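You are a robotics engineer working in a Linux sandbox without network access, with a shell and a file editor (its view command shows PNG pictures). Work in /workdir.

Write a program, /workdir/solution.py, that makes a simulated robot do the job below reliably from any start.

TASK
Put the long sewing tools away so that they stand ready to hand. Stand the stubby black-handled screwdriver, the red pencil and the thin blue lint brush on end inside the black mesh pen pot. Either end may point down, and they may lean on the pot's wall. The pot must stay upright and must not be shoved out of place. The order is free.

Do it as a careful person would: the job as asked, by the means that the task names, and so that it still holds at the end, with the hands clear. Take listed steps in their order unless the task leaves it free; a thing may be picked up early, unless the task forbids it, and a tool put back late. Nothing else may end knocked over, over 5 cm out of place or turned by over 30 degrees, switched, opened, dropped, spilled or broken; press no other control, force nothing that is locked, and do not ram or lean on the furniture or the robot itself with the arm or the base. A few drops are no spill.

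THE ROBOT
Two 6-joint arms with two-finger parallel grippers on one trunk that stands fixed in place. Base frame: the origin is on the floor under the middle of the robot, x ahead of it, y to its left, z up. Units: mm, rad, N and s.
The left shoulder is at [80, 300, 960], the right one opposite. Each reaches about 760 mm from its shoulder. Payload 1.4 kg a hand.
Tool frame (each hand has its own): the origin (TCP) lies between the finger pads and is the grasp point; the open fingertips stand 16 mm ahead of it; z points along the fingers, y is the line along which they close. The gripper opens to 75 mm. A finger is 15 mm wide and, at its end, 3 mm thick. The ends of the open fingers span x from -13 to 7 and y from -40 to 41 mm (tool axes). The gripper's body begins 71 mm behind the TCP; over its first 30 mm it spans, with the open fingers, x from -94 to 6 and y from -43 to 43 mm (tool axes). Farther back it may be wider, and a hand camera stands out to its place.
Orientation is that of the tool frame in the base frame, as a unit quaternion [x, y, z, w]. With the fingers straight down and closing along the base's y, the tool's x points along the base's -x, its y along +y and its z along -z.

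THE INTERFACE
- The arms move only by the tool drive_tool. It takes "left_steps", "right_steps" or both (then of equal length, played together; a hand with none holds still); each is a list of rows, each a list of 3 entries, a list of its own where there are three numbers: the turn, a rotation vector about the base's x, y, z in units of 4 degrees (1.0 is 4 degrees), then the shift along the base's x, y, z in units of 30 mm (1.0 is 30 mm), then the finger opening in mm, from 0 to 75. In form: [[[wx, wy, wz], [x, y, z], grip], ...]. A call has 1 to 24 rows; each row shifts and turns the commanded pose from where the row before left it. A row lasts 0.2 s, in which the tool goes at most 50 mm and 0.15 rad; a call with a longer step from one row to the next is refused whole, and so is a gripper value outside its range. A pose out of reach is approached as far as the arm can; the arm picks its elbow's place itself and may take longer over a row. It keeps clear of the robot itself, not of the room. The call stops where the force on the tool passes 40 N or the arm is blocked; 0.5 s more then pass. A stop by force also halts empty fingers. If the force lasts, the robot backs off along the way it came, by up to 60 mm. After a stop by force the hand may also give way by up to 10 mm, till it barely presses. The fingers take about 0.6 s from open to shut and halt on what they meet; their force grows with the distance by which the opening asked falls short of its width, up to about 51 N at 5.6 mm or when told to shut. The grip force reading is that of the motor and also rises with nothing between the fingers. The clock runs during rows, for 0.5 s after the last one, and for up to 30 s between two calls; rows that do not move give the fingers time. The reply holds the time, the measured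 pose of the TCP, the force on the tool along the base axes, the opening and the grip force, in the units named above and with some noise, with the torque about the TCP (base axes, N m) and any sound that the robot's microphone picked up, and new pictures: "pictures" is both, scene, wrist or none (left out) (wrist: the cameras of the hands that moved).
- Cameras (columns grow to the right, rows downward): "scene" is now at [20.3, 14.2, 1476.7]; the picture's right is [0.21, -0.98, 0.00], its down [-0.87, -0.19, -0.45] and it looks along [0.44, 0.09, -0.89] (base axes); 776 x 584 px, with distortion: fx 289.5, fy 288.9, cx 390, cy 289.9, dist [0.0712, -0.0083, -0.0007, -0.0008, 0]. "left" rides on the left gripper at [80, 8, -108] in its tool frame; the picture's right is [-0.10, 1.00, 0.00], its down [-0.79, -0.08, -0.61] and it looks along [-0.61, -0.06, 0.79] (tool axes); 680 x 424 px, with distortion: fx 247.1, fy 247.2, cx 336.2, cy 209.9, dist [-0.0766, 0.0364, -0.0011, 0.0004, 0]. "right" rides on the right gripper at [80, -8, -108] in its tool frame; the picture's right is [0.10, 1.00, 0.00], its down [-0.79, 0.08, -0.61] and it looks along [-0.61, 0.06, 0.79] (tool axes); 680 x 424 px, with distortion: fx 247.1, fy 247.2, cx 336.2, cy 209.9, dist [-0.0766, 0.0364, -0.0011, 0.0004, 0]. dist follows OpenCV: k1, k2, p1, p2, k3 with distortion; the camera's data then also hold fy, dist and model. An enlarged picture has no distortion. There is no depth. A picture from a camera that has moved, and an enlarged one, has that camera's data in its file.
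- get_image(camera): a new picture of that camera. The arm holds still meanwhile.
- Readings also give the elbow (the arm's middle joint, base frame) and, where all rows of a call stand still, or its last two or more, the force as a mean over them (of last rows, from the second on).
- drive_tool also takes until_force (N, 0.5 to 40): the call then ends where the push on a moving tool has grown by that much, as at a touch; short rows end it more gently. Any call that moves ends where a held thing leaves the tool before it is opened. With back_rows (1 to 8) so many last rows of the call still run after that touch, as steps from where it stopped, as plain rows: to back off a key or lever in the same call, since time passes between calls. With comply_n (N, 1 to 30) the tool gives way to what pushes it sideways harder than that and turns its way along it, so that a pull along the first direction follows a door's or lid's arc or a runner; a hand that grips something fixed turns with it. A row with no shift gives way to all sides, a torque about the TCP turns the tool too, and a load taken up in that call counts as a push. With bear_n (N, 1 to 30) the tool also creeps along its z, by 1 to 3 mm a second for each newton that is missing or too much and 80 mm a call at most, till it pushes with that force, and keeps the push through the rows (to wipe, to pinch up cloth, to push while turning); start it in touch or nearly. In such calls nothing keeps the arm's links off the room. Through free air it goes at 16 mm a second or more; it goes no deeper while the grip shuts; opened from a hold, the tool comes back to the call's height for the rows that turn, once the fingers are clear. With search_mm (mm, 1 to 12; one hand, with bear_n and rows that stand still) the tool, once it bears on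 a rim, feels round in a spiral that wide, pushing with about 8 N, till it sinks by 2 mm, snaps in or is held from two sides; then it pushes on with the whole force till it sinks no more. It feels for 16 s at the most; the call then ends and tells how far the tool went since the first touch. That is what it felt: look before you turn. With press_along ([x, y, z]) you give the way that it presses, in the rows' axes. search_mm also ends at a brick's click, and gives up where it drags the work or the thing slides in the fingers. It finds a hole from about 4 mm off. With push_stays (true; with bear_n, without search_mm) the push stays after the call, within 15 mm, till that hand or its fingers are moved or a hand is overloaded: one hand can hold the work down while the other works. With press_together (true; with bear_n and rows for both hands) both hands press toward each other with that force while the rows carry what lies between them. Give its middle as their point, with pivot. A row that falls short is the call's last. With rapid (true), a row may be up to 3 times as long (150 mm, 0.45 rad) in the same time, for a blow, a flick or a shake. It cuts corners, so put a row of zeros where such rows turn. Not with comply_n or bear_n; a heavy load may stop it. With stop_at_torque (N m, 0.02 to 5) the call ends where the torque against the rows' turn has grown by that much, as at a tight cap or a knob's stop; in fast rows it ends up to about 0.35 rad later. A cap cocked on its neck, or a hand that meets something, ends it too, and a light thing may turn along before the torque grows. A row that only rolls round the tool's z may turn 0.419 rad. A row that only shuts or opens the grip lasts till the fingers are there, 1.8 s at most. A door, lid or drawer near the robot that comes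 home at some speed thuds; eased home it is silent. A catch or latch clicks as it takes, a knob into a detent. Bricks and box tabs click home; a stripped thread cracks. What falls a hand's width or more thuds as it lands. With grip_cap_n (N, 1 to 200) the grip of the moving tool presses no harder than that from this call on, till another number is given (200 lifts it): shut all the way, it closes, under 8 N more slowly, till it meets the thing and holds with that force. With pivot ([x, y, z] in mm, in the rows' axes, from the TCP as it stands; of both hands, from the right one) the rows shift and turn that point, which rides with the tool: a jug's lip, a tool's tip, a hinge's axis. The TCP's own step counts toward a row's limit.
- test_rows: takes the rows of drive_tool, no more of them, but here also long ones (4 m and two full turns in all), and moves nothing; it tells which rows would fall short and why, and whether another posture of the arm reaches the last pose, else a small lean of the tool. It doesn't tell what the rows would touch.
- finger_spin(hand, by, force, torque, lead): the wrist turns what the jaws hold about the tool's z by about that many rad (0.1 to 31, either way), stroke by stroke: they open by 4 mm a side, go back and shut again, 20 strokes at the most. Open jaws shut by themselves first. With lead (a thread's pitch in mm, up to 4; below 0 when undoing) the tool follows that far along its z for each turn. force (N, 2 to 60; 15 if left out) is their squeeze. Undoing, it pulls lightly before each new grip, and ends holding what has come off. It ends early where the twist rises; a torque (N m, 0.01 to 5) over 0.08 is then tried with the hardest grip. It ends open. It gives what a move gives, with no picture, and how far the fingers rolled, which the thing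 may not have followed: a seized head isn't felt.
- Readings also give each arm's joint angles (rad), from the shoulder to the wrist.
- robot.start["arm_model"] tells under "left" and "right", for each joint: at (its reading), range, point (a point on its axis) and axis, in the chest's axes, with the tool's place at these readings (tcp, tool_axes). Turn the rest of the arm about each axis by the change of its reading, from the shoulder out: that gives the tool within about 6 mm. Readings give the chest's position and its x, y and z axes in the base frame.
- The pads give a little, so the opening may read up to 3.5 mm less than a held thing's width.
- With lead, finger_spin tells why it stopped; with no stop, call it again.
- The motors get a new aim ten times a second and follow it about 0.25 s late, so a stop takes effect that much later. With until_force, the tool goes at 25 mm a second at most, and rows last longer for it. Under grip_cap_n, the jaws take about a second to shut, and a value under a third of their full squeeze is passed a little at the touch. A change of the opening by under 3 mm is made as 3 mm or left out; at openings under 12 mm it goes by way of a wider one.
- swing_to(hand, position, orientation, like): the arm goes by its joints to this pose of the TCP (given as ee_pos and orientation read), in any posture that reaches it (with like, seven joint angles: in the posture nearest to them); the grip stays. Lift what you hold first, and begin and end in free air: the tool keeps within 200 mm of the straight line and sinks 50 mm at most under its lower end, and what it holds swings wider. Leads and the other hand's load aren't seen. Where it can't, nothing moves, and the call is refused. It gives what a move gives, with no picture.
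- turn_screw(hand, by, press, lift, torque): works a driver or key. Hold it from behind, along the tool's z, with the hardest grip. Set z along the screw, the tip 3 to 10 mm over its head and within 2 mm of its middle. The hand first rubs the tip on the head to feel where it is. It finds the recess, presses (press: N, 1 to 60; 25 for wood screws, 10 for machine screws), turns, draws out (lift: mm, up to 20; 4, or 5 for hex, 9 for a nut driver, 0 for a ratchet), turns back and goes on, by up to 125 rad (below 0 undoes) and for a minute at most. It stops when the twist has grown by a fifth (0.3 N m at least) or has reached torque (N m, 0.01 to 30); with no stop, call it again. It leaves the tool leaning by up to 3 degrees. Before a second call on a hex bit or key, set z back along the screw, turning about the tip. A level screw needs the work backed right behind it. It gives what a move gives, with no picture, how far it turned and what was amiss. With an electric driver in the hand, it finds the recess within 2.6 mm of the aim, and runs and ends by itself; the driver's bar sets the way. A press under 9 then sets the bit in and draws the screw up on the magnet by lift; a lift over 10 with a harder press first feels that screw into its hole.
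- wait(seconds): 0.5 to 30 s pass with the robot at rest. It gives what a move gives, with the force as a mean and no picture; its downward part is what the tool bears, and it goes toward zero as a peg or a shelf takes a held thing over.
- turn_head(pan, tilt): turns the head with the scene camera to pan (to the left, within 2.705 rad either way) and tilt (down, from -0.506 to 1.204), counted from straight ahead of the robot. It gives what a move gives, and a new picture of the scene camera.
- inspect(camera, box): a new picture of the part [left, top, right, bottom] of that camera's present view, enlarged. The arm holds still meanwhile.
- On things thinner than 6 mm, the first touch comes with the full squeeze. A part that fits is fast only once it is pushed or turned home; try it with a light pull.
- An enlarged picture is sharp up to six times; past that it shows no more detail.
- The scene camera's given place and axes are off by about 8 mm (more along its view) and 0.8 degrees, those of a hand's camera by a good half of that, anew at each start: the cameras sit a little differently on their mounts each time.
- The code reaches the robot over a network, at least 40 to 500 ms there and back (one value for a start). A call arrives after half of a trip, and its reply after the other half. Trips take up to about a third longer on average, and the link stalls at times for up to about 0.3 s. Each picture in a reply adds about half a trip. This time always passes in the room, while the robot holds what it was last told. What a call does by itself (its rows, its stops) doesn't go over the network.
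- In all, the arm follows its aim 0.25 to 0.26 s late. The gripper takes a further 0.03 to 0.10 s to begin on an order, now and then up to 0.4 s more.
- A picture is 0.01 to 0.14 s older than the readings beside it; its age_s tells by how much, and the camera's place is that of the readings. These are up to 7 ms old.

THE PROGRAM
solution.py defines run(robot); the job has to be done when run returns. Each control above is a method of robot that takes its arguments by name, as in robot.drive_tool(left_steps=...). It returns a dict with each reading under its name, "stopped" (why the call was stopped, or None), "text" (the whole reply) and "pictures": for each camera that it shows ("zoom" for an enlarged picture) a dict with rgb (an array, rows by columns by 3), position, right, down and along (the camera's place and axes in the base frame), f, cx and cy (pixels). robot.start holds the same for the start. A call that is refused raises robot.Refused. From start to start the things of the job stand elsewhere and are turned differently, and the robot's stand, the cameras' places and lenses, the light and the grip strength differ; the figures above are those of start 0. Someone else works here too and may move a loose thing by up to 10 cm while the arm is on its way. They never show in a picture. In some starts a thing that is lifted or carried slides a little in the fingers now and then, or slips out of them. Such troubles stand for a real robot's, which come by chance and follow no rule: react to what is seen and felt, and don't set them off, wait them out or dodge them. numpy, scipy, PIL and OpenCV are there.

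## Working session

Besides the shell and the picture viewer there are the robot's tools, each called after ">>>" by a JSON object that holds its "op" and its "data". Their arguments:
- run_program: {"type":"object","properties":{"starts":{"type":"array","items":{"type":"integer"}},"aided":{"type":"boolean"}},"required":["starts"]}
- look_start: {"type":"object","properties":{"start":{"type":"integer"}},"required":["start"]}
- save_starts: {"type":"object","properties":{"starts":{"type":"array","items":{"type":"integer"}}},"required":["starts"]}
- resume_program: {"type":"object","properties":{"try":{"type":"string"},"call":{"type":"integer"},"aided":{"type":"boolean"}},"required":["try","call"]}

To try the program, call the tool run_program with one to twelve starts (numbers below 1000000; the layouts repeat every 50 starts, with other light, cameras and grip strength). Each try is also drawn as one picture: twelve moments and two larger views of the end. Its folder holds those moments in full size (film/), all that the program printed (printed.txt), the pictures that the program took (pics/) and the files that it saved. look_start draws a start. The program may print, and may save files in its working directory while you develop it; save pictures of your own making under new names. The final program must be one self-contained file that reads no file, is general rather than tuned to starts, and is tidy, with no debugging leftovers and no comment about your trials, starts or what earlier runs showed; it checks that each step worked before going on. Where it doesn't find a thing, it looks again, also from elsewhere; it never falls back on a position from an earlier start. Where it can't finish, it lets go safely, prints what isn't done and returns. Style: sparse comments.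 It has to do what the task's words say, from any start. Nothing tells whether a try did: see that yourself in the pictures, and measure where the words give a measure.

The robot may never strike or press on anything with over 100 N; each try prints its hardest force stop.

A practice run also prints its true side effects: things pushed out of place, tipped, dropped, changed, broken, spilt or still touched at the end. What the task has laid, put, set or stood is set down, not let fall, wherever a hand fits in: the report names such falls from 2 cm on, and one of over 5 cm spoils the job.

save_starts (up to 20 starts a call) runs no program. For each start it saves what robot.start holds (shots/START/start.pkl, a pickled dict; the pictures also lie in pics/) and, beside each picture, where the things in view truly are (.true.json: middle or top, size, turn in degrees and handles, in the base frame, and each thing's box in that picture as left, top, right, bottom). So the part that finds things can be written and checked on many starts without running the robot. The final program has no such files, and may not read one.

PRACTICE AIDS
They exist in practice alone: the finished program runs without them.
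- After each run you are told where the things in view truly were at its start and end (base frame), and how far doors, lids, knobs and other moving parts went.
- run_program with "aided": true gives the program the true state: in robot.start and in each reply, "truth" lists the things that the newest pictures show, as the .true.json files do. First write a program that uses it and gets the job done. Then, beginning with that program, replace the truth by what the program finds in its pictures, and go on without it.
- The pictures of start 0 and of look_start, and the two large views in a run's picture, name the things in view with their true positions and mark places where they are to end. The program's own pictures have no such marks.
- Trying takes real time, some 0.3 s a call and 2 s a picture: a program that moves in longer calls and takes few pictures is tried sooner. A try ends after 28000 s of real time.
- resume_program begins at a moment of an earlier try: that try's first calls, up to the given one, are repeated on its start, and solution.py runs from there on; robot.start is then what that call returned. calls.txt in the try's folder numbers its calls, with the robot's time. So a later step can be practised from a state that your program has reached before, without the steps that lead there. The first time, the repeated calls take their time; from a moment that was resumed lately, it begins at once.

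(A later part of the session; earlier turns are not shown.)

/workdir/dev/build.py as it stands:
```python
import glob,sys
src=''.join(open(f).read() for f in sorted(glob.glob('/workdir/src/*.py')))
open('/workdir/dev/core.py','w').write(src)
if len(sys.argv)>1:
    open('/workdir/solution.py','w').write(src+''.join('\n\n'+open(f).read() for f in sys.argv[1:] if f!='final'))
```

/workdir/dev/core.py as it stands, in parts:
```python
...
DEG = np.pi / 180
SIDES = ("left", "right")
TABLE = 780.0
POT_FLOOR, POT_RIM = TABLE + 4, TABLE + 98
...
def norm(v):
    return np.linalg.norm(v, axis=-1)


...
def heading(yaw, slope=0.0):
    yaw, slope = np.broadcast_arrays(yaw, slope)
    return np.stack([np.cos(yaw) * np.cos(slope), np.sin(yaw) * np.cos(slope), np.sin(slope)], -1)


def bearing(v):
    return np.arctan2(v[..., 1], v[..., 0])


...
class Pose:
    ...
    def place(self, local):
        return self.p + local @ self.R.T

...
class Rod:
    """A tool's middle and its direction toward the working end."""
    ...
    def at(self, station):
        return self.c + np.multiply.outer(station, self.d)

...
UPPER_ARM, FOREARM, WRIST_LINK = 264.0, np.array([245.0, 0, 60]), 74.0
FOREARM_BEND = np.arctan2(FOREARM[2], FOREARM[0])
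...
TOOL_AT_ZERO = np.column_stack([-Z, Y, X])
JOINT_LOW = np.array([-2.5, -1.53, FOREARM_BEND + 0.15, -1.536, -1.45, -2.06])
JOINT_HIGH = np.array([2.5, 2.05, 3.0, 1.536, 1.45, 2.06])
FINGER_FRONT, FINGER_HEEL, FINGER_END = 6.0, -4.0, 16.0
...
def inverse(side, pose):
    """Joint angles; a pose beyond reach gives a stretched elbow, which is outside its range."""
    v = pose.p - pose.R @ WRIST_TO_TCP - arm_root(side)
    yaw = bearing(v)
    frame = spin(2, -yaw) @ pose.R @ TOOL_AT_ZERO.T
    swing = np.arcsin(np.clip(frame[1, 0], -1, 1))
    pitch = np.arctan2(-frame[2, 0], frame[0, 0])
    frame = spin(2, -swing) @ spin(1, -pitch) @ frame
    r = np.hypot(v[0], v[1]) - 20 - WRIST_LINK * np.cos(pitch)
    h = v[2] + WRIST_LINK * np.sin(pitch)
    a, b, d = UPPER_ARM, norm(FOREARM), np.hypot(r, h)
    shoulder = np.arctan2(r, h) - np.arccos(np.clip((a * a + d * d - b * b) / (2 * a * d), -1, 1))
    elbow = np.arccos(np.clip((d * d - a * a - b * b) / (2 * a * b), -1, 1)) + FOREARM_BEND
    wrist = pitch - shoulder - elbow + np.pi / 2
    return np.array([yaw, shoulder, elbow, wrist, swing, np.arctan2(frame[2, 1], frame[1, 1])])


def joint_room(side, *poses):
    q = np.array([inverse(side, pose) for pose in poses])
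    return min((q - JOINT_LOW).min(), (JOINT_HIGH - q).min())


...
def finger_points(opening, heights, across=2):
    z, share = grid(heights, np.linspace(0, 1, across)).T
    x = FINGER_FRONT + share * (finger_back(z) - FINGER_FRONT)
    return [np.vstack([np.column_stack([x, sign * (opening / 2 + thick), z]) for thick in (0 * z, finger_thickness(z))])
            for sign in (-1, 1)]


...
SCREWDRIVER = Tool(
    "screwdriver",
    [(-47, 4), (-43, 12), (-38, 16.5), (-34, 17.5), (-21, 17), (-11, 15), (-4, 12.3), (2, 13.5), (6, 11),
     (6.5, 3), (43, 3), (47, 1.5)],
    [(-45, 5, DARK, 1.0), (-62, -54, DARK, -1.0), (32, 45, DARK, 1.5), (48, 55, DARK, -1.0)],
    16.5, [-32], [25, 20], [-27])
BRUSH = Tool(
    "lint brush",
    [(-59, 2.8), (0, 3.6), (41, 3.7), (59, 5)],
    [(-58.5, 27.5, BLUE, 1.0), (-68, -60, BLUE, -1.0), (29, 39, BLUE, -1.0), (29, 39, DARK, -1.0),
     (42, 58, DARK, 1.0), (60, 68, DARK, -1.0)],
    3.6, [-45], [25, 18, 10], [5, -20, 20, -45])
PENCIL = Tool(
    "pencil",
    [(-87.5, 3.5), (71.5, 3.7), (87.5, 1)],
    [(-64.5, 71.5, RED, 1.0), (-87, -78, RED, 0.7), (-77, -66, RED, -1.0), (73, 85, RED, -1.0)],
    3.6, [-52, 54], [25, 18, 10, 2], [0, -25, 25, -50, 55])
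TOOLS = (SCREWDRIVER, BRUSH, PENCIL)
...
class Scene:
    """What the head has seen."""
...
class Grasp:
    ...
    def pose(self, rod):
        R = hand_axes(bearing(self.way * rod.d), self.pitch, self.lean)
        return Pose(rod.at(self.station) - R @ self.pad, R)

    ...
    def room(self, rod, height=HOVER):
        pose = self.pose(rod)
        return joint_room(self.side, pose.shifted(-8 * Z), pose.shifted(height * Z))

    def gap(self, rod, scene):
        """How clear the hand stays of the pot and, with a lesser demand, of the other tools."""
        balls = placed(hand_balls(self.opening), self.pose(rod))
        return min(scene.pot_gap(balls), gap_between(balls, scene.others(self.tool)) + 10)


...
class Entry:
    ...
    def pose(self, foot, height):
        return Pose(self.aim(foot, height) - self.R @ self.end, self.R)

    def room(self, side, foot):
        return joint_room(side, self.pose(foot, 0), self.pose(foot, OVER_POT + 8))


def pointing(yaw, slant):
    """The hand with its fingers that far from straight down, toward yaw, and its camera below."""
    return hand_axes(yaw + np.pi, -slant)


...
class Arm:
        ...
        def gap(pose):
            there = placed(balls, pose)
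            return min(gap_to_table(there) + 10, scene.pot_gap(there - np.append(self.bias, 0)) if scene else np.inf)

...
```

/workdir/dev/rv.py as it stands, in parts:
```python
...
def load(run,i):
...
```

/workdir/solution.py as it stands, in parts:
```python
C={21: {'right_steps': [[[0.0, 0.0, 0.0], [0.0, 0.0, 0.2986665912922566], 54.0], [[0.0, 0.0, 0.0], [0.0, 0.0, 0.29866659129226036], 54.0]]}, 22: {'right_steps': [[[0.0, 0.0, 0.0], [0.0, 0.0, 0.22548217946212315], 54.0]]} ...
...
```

```bash
cd /workdir && cat > dev/t12.py <<'E'
import pickle,glob,numpy as np,re,sys
for d in sorted(glob.glob('/workdir/runs/'+sys.argv[1])):
    L=pickle.load(open(d+'/log.pkl','rb'))['calls'];C={c[0]:c for c in L}
    for line in open(d+'/trace.txt'):
        m=re.match(r'\[(\d+)\] lower True.*to ([\d.]+) tips ([\d.]+)',line)
        if not m: continue
        n=int(m[1]);s=[x for x in('left','right') if x+'_steps' in C[n][2]][0];o=[]
        for i in range(n-5,n+1):
            if s+'_steps' not in C[i][2] or s+'_ee_pos' not in C[i-1][3]: o.append(' '*15);continue
            dz=np.sum([x[1] for x in C[i][2][s+'_steps']],0)[2]*30
            o.append(f"{dz:3.0f} {C[i][3][s+'_ee_pos'][2]-C[i-1][3][s+'_ee_pos'][2]:5.1f} {C[i][3][s+'_ft_force'][2]:4.1f} ")
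        print(d[-7:],n,'|'.join(o),'tips',m[3][:5],'el',C[n][3][s+'_joint angles'][3])
E
python3 dev/t12.py '007*'
```

```text
_start0 19  -4  -0.8 -0.1 | -4  -5.7  0.7 | -4  -5.3  0.3 | -4  -2.0  2.9 | -4  -0.3  3.8 | -4  -0.7  5.2  tips 781.2 el 0.86
_start0 32  -4  -3.3 -0.8 | -4  -3.8  0.4 | -4  -6.4 -0.4 | -4  -0.8 -0.5 | -4  -0.2  0.1 | -4  -0.4  1.7  tips 786.7 el 0.923
_start0 45  -4  -1.0 -0.1 | -4  -3.0  0.5 | -4  -3.5  0.2 | -4  -2.7  1.2 | -4  -0.4  3.7 | -4  -0.4  4.1  tips 798.6 el 1.445
_start0 68  -4  -3.4  0.5 | -4  -4.1  0.7 | -4  -3.6  2.0 | -4  -2.5  1.5 | -4  -0.5  3.0 | -4  -0.4  5.7  tips 784.4 el 1.332
_start0 84  -4  -4.4  1.2 | -4  -3.5  2.4 | -4  -3.4  1.4 | -4  -3.7  1.8 | -4  -0.4  3.9 | -4  -0.3  4.4  tips 783.1 el 1.368
_start0 110  -3  -3.7  0.8 |               |               | -6  -9.4  0.6 |  4   3.3 -2.5 | -8   1.1  1.4  tips 935.6 el 0.934
_start0 140  -4  -4.8  1.5 | -4  -5.2  0.6 | -4  -3.0  1.6 | -4  -1.9  1.5 | -4   0.1  3.3 | -4  -0.5  3.3  tips 872.2 el 1.171
_start0 217   1   0.0  1.2 |-14 -16.2  1.4 | -4  -3.2  1.8 | -4  -1.2  1.1 | -4  -0.2  4.3 | -4  -0.1  4.7  tips 792.2 el 0.649
_start0 227  45  30.7 -0.7 |-35 -25.8  3.7 |-18  -9.7  6.3 | -4  -7.2  4.6 | -4   5.7  6.8 | -4  -0.6  9.4  tips 787.3 el 0.597
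start22 19  -4  -3.9  0.4 | -4  -3.1  2.2 | -4  -4.6  2.1 | -4  -3.1  3.6 | -4  -0.4  5.0 | -4  -0.3  9.2  tips 780.4 el 2.309
start22 60  -1  -9.8 -1.1 |  9  20.5  0.6 |-14 -18.1  0.8 | -4 -13.6 -0.8 | -4  -1.0  0.4 | -4   1.5  0.5  tips 785.5 el 0.548
start22 73  -4  -4.6  1.6 | -4  -3.8  1.7 | -4  -3.9  1.0 | -4  -2.2  2.9 | -4  -0.4  4.1 | -4  -0.5  5.6  tips 785.1 el 1.199
start22 141  -4  -5.4  1.7 | -4  -2.4  3.3 | -4  -3.8  2.7 | -4  -1.9  4.4 | -4  -0.2  5.8 | -4  -0.2  7.9  tips 782.3 el 1.977
start22 155  -4  -3.5  1.8 | -4  -3.6  2.0 | -4  -4.4  1.8 | -4  -1.3  2.4 | -4  -0.2  6.7 | -4  -0.4  8.1  tips 781.9 el 2.0
start22 169                |               |               |-14 -12.6  2.0 | -4  -0.2  3.5 | -4  -0.2  5.3  tips 781.6 el 1.936
start22 185                |               |  7   1.5  0.4 |  6   2.7 -2.2 |  3   8.7 -3.4 | -8  -0.7 -0.3  tips 1037. el 1.676
start22 208  -4  -3.1  3.0 | -4  -3.8  2.8 | -4  -3.6  1.6 | -4  -1.3  1.7 | -4  -0.5  4.1 | -4  -0.2  4.1  tips 920.8 el 1.817
start26 21 -52 -51.9  0.8 |               |               |-14 -27.8 -2.1 | -4   8.4  0.3 | -4  -0.6  1.3  tips 796.5 el 0.49
start26 29  16  19.9 -0.2 | -4 -10.9 -1.7 |-14  -3.4  0.3 | -4  -7.6  0.0 | -4   0.5  0.1 | -4   0.2  0.4  tips 810.5 el 0.724
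start26 44                |               |-14  -3.7  1.7 | -4  -0.8  4.3 | -4  -1.0  5.5 | -4  -0.3  5.1  tips 805.2 el 0.723
start26 51                | 35  47.6  0.3 |-13 -26.8  0.4 |-14 -12.8 -0.1 | -4   2.2 -1.5 | -4   0.9  0.5  tips 811.3 el 0.719
start26 66                |               |-14 -13.1  1.2 | -4 -10.4  0.5 | -4   0.2  0.6 | -4   0.3  2.0  tips 785.8 el 0.614
start26 73                | 45  31.9 -0.8 |-27 -25.6 -0.9 |-18  -1.7  5.8 | -4  -0.2  2.7 | -4  -0.3  5.0  tips 792.0 el 1.871
start26 89                |  3  -0.2 -0.6 |  3  -4.7 -2.5 |-14 -11.9 -0.7 | -4   5.7 -0.4 | -4  -0.4  1.6  tips 811.1 el 0.522
start26 130  -4  -4.2  0.6 | -4  -3.1  0.8 | -4  -2.9  1.1 | -4  -3.1  1.6 | -4  -0.1  2.8 | -4  -0.5  4.1  tips 780.5 el 0.682
start26 168  -4  -3.9  2.0 | -4  -4.9  1.0 | -4  -1.4  0.5 | -4  -1.2  1.7 | -4  -0.6  2.5 | -4  -0.2  3.1  tips 854.8 el 1.532
start26 184 -14 -27.4 -0.5 | -4   7.3  0.4 | -4  -3.2  1.0 | -4  -9.2  2.5 | -4  -0.2  2.2 | -4  -0.6  3.3  tips 781.2 el 0.538
start26 191                | 45  24.5 -3.0 |-40 -25.0  2.1 |-18  -1.2  8.8 | -4   0.0  9.0 | -4  -0.4 10.7  tips 778.8 el 1.354
start26 210  -4  -3.9  1.3 | -4  -3.9  2.2 | -4  -4.5  1.3 | -4  -4.1  3.0 | -4  -0.3  2.9 | -4  -0.2  4.5  tips 779.8 el 1.251
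start26 252  -4  -3.5  2.7 | -4  -5.1  1.8 | -4  -4.5  2.1 | -4  -1.6  3.0 | -4  -0.1  2.9 | -4  -0.5  2.9  tips 882.5 el 1.564
start26 270  -4  -0.3  1.2 | -4  -6.0  1.9 | -4  -1.6  1.6 | -4  -2.8  2.7 | -4  -0.5  4.6 | -4  -0.1  4.7  tips 779.0 el 0.656
start26 284  -4  -4.7  1.7 | -4  -3.8  1.6 | -4  -3.9  1.1 | -4  -1.3  2.9 | -4  -0.6  3.7 | -4  -0.9  4.2  tips 779.8 el 1.267
start26 303  -4  -4.5  0.1 | -4  -4.6  1.5 | -4  -3.2  2.5 | -4  -4.5  0.7 | -4  -0.3  3.0 | -4  -0.2  4.6  tips 783.5 el 1.452
start26 317 -30 -29.3  2.8 |               |               | 12   8.5 -1.1 |  3   2.0 -4.0 | -8  -1.0 -0.1  tips 1022. el 1.707
start26 341  -4  -5.7  2.5 | -4  -3.2  1.4 | -4  -4.0  1.6 | -4  -2.6  2.2 | -4  -0.4  3.1 | -4  -0.4  3.4  tips 907.9 el 2.093
_start8 146  -4  -5.0  0.8 | -4  -5.2  1.1 | -4  -2.4  1.8 | -4  -0.7  2.8 | -4  -0.4  4.1 | -4   0.0  5.0  tips 778.8 el 0.909
_start8 162  -4  -0.1  0.4 | -4  -3.0  1.4 | -4  -4.0  1.8 | -4  -1.5  2.7 | -4  -0.5  5.1 | -4  -0.3  5.6  tips 778.3 el 1.037
_start8 175  -4  -1.5  0.9 | -4  -2.3  0.8 | -4  -4.9  0.3 | -4  -2.7  1.4 | -4  -0.2  2.9 | -4  -0.2  3.7  tips 784.6 el 0.897
_start8 195 -14  -2.8  1.8 | -4  -4.8  1.7 | -4  -5.9  0.7 | -4  -1.3  2.5 | -4  -0.4  3.5 | -4  -0.2  4.8  tips 782.5 el 1.114
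_start8 206  -4  -1.1  1.2 | -4  -1.9  1.3 | -4  -4.2  1.6 | -4  -3.2  1.4 | -4  -0.8  2.2 | -4  -0.2  5.5  tips 782.3 el 1.171
_start8 221  -3  -9.3  0.1 |  6   3.0 -1.3 |-14  -1.0  1.3 | -4  -5.1  2.5 | -4   0.1  3.2 | -4  -0.4  4.9  tips 781.9 el 1.148
_start8 244  -8  -9.3  0.0 | -8  -7.5  0.7 | -8  -2.1  1.8 | -8  -7.8 -0.1 | -6  -1.6  1.6 | -4  -0.4  1.9  tips 976.2 el 1.197
_start8 267  -7  -7.5  1.2 | -4  -3.2  2.2 | -4  -3.1  2.6 | -4  -4.2  1.5 | -4  -0.8  2.4 | -4  -0.4  3.6  tips 912.8 el 1.19
```

```bash
cd /workdir && python3 - <<'E'
import re
s=open('src/a_geo.py').read()
s=s.replace('''JOINT_LOW = np.array([-2.5, -1.53, FOREARM_BEND + 0.15, -1.536, -1.45, -2.06])
''','''STRETCH = 505.0  # from shoulder to wrist; a straighter arm shakes and misreads its force
JOINT_LOW = np.array([-2.5, -1.53, -np.inf, -1.536, -1.45, -2.06])
''')
s=s.replace('''    """Joint angles; a pose beyond reach gives a stretched elbow, which is outside its range."""
''','''    """Joint angles; a pose beyond reach gives a straight elbow."""
''')
s=s.replace('''    q = np.array([inverse(side, pose) for pose in poses])
    return min((q - JOINT_LOW).min(), (JOINT_HIGH - q).min())
''','''    """The least margin to a joint's limit, in rad; 20 mm short of full stretch count as 0.1."""
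    q = np.array([inverse(side, pose) for pose in poses])
    stretch = norm(UPPER_ARM * X + norm(FOREARM) * heading(q[:, 2] - FOREARM_BEND))
    return min((q - JOINT_LOW).min(), (JOINT_HIGH - q).min(), (STRETCH - stretch.max()) / 200)
''')
open('src/a_geo.py','w').write(s)
E
python3 dev/build.py; cat > dev/t13.py <<'E'
from core import *
import json
N={'stubby screwdriver':SCREWDRIVER,'lint brush':BRUSH,'pencil':PENCIL}
for i in range(30):
    T={t['name']:t for t in json.load(open(f'shots/{i}/pics/000_scene.true.json'))['things']}
    foot=np.array(T['pen pot']['centre'][:2]+[TABLE])
    sc=Scene(foot,{N[n]:Rod(np.array(T[n]['centre'][:2]+[TABLE+N[n].axis_height]),heading(T[n]['yaw']*DEG)) for n in N},{},None)
    for tool in TOOLS:
        rod=sc.lying[tool];out=[]
        for need in (0.0,0.06,0.12):
            best=None
            for lean in range(0,45,4):
                gs=[Grasp(s,tool,st,w,p*DEG,l*DEG) for s in SIDES for st in tool.handles for w in (1,-1) for p in range(-36,31,6) for l in {lean,-lean}]
                gs=[g for g in gs if g.room(rod,35)>need and g.gap(rod,sc)>15]
                if gs: best=min(gs,key=lambda g:abs(g.pitch));break
            out.append(best and (best.side[0],best.station,round(best.pitch/DEG),round(best.lean/DEG)))
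            if need==0 and best and abs(best.lean)<6*DEG: break
        if len(out)>1: print(i,tool.name,rod.c[:2],round(bearing(rod.d)/DEG),out,'edge',T['marking chalk']['centre'][0]-373,flush=True)
E
timeout 550 python3 -u dev/t13.py
```

```text
0 lint brush [643. -74.] -87 [('r', 20, 18, -20), ('r', 5, 18, -24), ('r', 20, 18, -28)] edge 401.0
0 pencil [679. 232.] -98 [('l', 0, 0, 28), ('l', 0, 0, -28), ('l', 0, 0, 32)] edge 401.0
2 lint brush [ 628. -268.] -98 [('r', 5, 0, -12), ('r', 5, 0, -16), ('r', 5, 6, -16)] edge 398.0
2 pencil [640. 196.] -100 [('l', 0, 0, 20), ('l', -25, 0, -20), ('l', 0, 0, 24)] edge 398.0
6 lint brush [606. -69.] 99 [('r', -20, 0, -16), ('r', -20, 0, -20), ('r', -45, 6, -20)] edge 348.0
12 lint brush [ 635. -230.] 111 [('r', 5, 6, 12), ('r', 5, 0, 16), ('r', 5, 0, 20)] edge 398.0
15 pencil [635. 152.] 96 [('l', 55, 6, 12), ('l', 55, 0, 16), ('l', 55, 18, 16)] edge 348.0
20 lint brush [ 600. -116.] 123 [('r', 5, 0, 12), ('r', 20, 12, 12), ('r', 20, 0, 16)] edge 348.0
22 lint brush [ 589. -109.] -81 [('r', 5, 6, -12), ('r', 5, 6, -12), ('r', 5, 12, -16)] edge 348.0
26 screwdriver [659. -91.] 122 [('r', -27, 0, 28), ('r', -27, 0, 32), ('r', -27, -36, -32)] edge 401.0
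26 pencil [626. 211.] -115 [('l', 0, 0, -12), ('l', 55, 0, -12), ('l', 25, 0, -16)] edge 401.0
27 lint brush [ 665. -235.] 100 [('r', 20, 0, 24), ('r', 20, -6, 24), ('r', 20, 0, 28)] edge 398.0
27 pencil [602. 130.] -133 [('l', -50, 18, -8), ('l', -25, 12, -12), ('l', 55, -18, 12)] edge 398.0
```

```bash
cd /workdir && cat > dev/t14.py <<'E'
from core import *
def clear(pitch,depth,lean,off,opening,st=-32,up=0):
    p=pitch*DEG;axis=np.array([np.cos(p),0,np.sin(p)]);pad=np.array([FINGER_HEEL,0,FINGER_END])+depth*np.array([np.sin(p),0,-np.cos(p)])
    held=Rod(pad-st*axis,axis);end=held.at(47);R=pointing(0,np.pi/2-p-lean*DEG)
    spot=np.array([off,0,POT_FLOOR+2+up])-R@(held.at(-33)-end)*(X+Y);pose=Pose(spot-R@end,R)
    P=pose.place(np.vstack(finger_points(opening,np.arange(16,-62,-1.),12)))
    r=norm(P[:,:2]);dr=np.maximum(np.maximum(37-r,r-40.5),-np.minimum(r-37,40.5-r));dz=P[:,2]-POT_RIM
    d=np.where((dr>0)&(dz>0),np.hypot(dr,dz),np.maximum(dr,dz));near=P[:,0]<0
    inside=np.where((r>37)&(dz<0),dz,d)
    return inside[near].min(),np.where(dz<0,37-r,99)[~near].min(),spot[0]
for pitch,depth in((25,8),(25,13.5),(20,13.5),(32,13.5),(25,16.5)):
  for st in (-32,-36):
    print('pitch',pitch,'depth',depth,'st',st)
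    for lean in (4,8,12,16):
        print('  lean',lean,*['off %d: %5.1f %5.1f | %5.1f %5.1f tip %3.0f;'%(off,*clear(pitch,depth,lean,off,35,st)[:2],*clear(pitch,depth,lean,off,43,st)) for off in (8,11,14)])
E
python3 dev/t14.py
```

```text
pitch 25 depth 8 st -32
  lean 4 off 8:  -2.6  11.8 |  -4.1   8.6 tip   2; off 11:  -1.2   9.8 |  -3.1   6.8 tip   5; off 14:  -0.2   7.7 |  -2.1   4.9 tip   8;
  lean 8 off 8:  -0.4  11.9 |  -2.6   8.7 tip  -3; off 11:   0.7   9.9 |  -1.5   6.9 tip  -0; off 14:   1.6   7.8 |  -0.4   5.0 tip   3;
  lean 12 off 8:   0.9  12.0 |  -0.9   8.6 tip  -9; off 11:   2.0  10.0 |   0.3   7.0 tip  -6; off 14:   3.2   7.9 |   1.0   5.1 tip  -3;
  lean 16 off 8:   2.0  11.5 |  -0.2   8.1 tip -14; off 11:   3.2   9.8 |   1.0   6.6 tip -11; off 14:   4.3   7.8 |   2.0   4.8 tip  -8;
pitch 25 depth 8 st -36
  lean 4 off 8:   1.3  11.7 |  -0.1   8.5 tip   2; off 11:   2.2   9.6 |   0.6   6.7 tip   5; off 14:   3.2   7.5 |   1.4   4.7 tip   8;
  lean 8 off 8:   3.0  11.6 |   1.2   8.4 tip  -3; off 11:   4.0   9.5 |   2.1   6.6 tip  -0; off 14:   5.0   7.3 |   3.0   4.6 tip   3;
  lean 12 off 8:   4.3  11.5 |   2.3   8.3 tip  -9; off 11:   5.4   9.5 |   3.3   6.5 tip  -6; off 14:   6.5   7.3 |   4.2   4.5 tip  -3;
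  lean 16 off 8:   5.3  11.0 |   3.0   7.7 tip -14; off 11:   6.4   9.1 |   4.1   6.0 tip -11; off 14:   7.5   7.0 |   5.0   4.1 tip  -8;
pitch 25 depth 13.5 st -32
  lean 4 off 8:  -0.6   8.1 |  -2.5   5.2 tip   2; off 11:   0.3   5.8 |  -1.5   3.1 tip   5; off 14:   1.0   3.4 |  -0.6   0.9 tip   8;
  lean 8 off 8:   0.8   8.2 |  -1.2   5.3 tip  -3; off 11:   1.8   5.9 |  -0.1   3.2 tip  -0; off 14:   2.7   3.5 |   0.6   1.0 tip   3;
  lean 12 off 8:   2.0   8.3 |   0.1   5.5 tip  -9; off 11:   3.1   6.1 |   0.9   3.4 tip  -6; off 14:   4.1   3.7 |   1.8   1.2 tip  -3;
  lean 16 off 8:   2.9   8.2 |   0.7   5.1 tip -14; off 11:   4.0   6.1 |   1.6   3.2 tip -11; off 14:   5.0   3.9 |   2.4   1.2 tip  -8;
pitch 25 depth 13.5 st -36
  lean 4 off 8:   2.7   7.8 |   1.0   5.0 tip   2; off 11:   3.6   5.5 |   1.7   2.9 tip   5; off 14:   4.4   3.1 |   2.5   0.7 tip   8;
  lean 8 off 8:   4.2   7.8 |   2.2   5.0 tip  -3; off 11:   5.2   5.5 |   3.1   2.8 tip  -0; off 14:   6.1   3.1 |   3.8   0.6 tip   3;
  lean 12 off 8:   5.4   7.7 |   3.1   4.9 tip  -9; off 11:   6.4   5.4 |   4.0   2.8 tip  -6; off 14:   7.3   3.0 |   4.8   0.6 tip  -3;
  lean 16 off 8:   6.2   7.5 |   3.7   4.6 tip -14; off 11:   7.2   5.3 |   4.6   2.6 tip -11; off 14:   8.1   3.0 |   5.3   0.4 tip  -8;
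pitch 20 depth 13.5 st -32
  lean 4 off 8:  -5.0   8.1 |  -6.6   5.2 tip   2; off 11:  -4.2   5.8 |  -5.8   3.1 tip   5; off 14:  -3.3   3.4 |  -5.0   0.9 tip   8;
  lean 8 off 8:  -3.4   8.2 |  -5.2   5.3 tip  -3; off 11:  -1.9   5.9 |  -4.3   3.2 tip  -0; off 14:  -1.0   3.5 |  -3.4   1.0 tip   3;
  lean 12 off 8:  -1.6   8.3 |  -3.8   5.5 tip  -9; off 11:  -0.6   6.1 |  -2.7   3.4 tip  -6; off 14:   0.5   3.7 |  -1.6   1.2 tip  -3;
  lean 16 off 8:  -0.2   8.6 |  -3.2   5.7 tip -14; off 11:   0.5   6.3 |  -2.0   3.6 tip -11; off 14:   1.5   3.9 |  -0.8   1.4 tip  -8;
pitch 20 depth 13.5 st -36
  lean 4 off 8:  -1.0   7.8 |  -2.6   5.0 tip   2; off 11:  -0.2   5.5 |  -1.8   2.9 tip   5; off 14:   0.7   3.1 |  -1.0   0.7 tip   8;
  lean 8 off 8:   0.7   7.8 |  -0.8   5.0 tip  -3; off 11:   1.6   5.5 |   0.1   2.8 tip  -0; off 14:   2.4   3.1 |   0.6   0.6 tip   3;
  lean 12 off 8:   1.9   7.7 |   0.2   4.9 tip  -9; off 11:   2.9   5.4 |   0.9   2.8 tip  -6; off 14:   3.8   3.0 |   1.7   0.6 tip  -3;
  lean 16 off 8:   2.9   7.7 |   0.8   4.9 tip -14; off 11:   3.9   5.4 |   1.7   2.8 tip -11; off 14:   4.8   3.0 |   2.5   0.6 tip  -8;
pitch 32 depth 13.5 st -32
  lean 4 off 8:   4.2   8.1 |   2.1   5.2 tip   2; off 11:   5.2   5.8 |   2.9   3.1 tip   5; off 14:   6.1   3.4 |   3.7   0.9 tip   8;
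  lean 8 off 8:   5.5   8.1 |   3.2   5.1 tip  -3; off 11:   6.6   5.9 |   4.1   3.1 tip  -0; off 14:   7.5   3.5 |   4.8   1.0 tip   3;
  lean 12 off 8:   6.5   7.4 |   4.0   4.5 tip  -9; off 11:   7.6   5.3 |   4.8   2.5 tip  -6; off 14:   8.5   3.0 |   5.6   0.4 tip  -3;
  lean 16 off 8:   7.2   6.5 |   4.4   3.6 tip -14; off 11:   8.2   4.3 |   5.3   1.6 tip -11; off 14:   9.1   2.0 |   5.9  -0.6 tip  -8;
pitch 32 depth 13.5 st -36
  lean 4 off 8:   7.4   7.8 |   5.2   5.0 tip   2; off 11:   8.3   5.5 |   6.0   2.9 tip   5; off 14:   9.2   3.1 |   6.7   0.7 tip   8;
  lean 8 off 8:   8.6   7.7 |   6.2   4.8 tip  -3; off 11:   9.6   5.5 |   6.9   2.8 tip  -0; off 14:  10.4   3.1 |   7.6   0.6 tip   3;
  lean 12 off 8:   9.5   7.1 |   6.8   4.2 tip  -9; off 11:  10.4   4.8 |   7.5   2.1 tip  -6; off 14:  11.2   2.5 |   8.1  -0.0 tip  -3;
  lean 16 off 8:  10.0   6.2 |   7.1   3.3 tip -14; off 11:  10.9   3.9 |   7.8   1.2 tip -11; off 14:  11.5   1.5 |   8.2  -1.0 tip  -8;
pitch 25 depth 16.5 st -32
  lean 4 off 8:   0.2   5.8 |  -1.8   3.1 tip   2; off 11:   0.8   3.4 |  -0.8   0.9 tip   5; off 14:   1.7   0.9 |  -0.3  -1.4 tip   8;
  lean 8 off 8:   1.4   5.9 |  -0.5   3.3 tip  -3; off 11:   2.4   3.5 |   0.4   1.1 tip  -0; off 14:   3.3   1.1 |   1.1  -1.3 tip   3;
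  lean 12 off 8:   2.6   6.1 |   0.4   3.5 tip  -9; off 11:   3.6   3.8 |   1.2   1.3 tip  -6; off 14:   4.5   1.3 |   2.0  -1.1 tip  -3;
  lean 16 off 8:   3.4   6.2 |   0.9   3.3 tip -14; off 11:   4.4   4.0 |   1.8   1.2 tip -11; off 14:   5.3   1.6 |   2.6  -0.9 tip  -8;
pitch 25 depth 16.5 st -36
  lean 4 off 8:   3.4   5.6 |   1.6   2.9 tip   2; off 11:   4.3   3.1 |   2.3   0.7 tip   5; off 14:   5.1   0.7 |   3.0  -1.6 tip   8;
  lean 8 off 8:   4.8   5.5 |   2.8   2.9 tip  -3; off 11:   5.7   3.1 |   3.5   0.6 tip  -0; off 14:   6.6   0.6 |   4.2  -1.7 tip   3;
  lean 12 off 8:   5.9   5.5 |   3.5   2.9 tip  -9; off 11:   6.8   3.1 |   4.3   0.6 tip  -6; off 14:   7.6   0.6 |   5.0  -1.7 tip  -3;
  lean 16 off 8:   6.5   5.4 |   4.0   2.6 tip -14; off 11:   7.5   3.1 |   4.7   0.5 tip -11; off 14:   8.3   0.6 |   5.3  -1.7 tip  -8;
```

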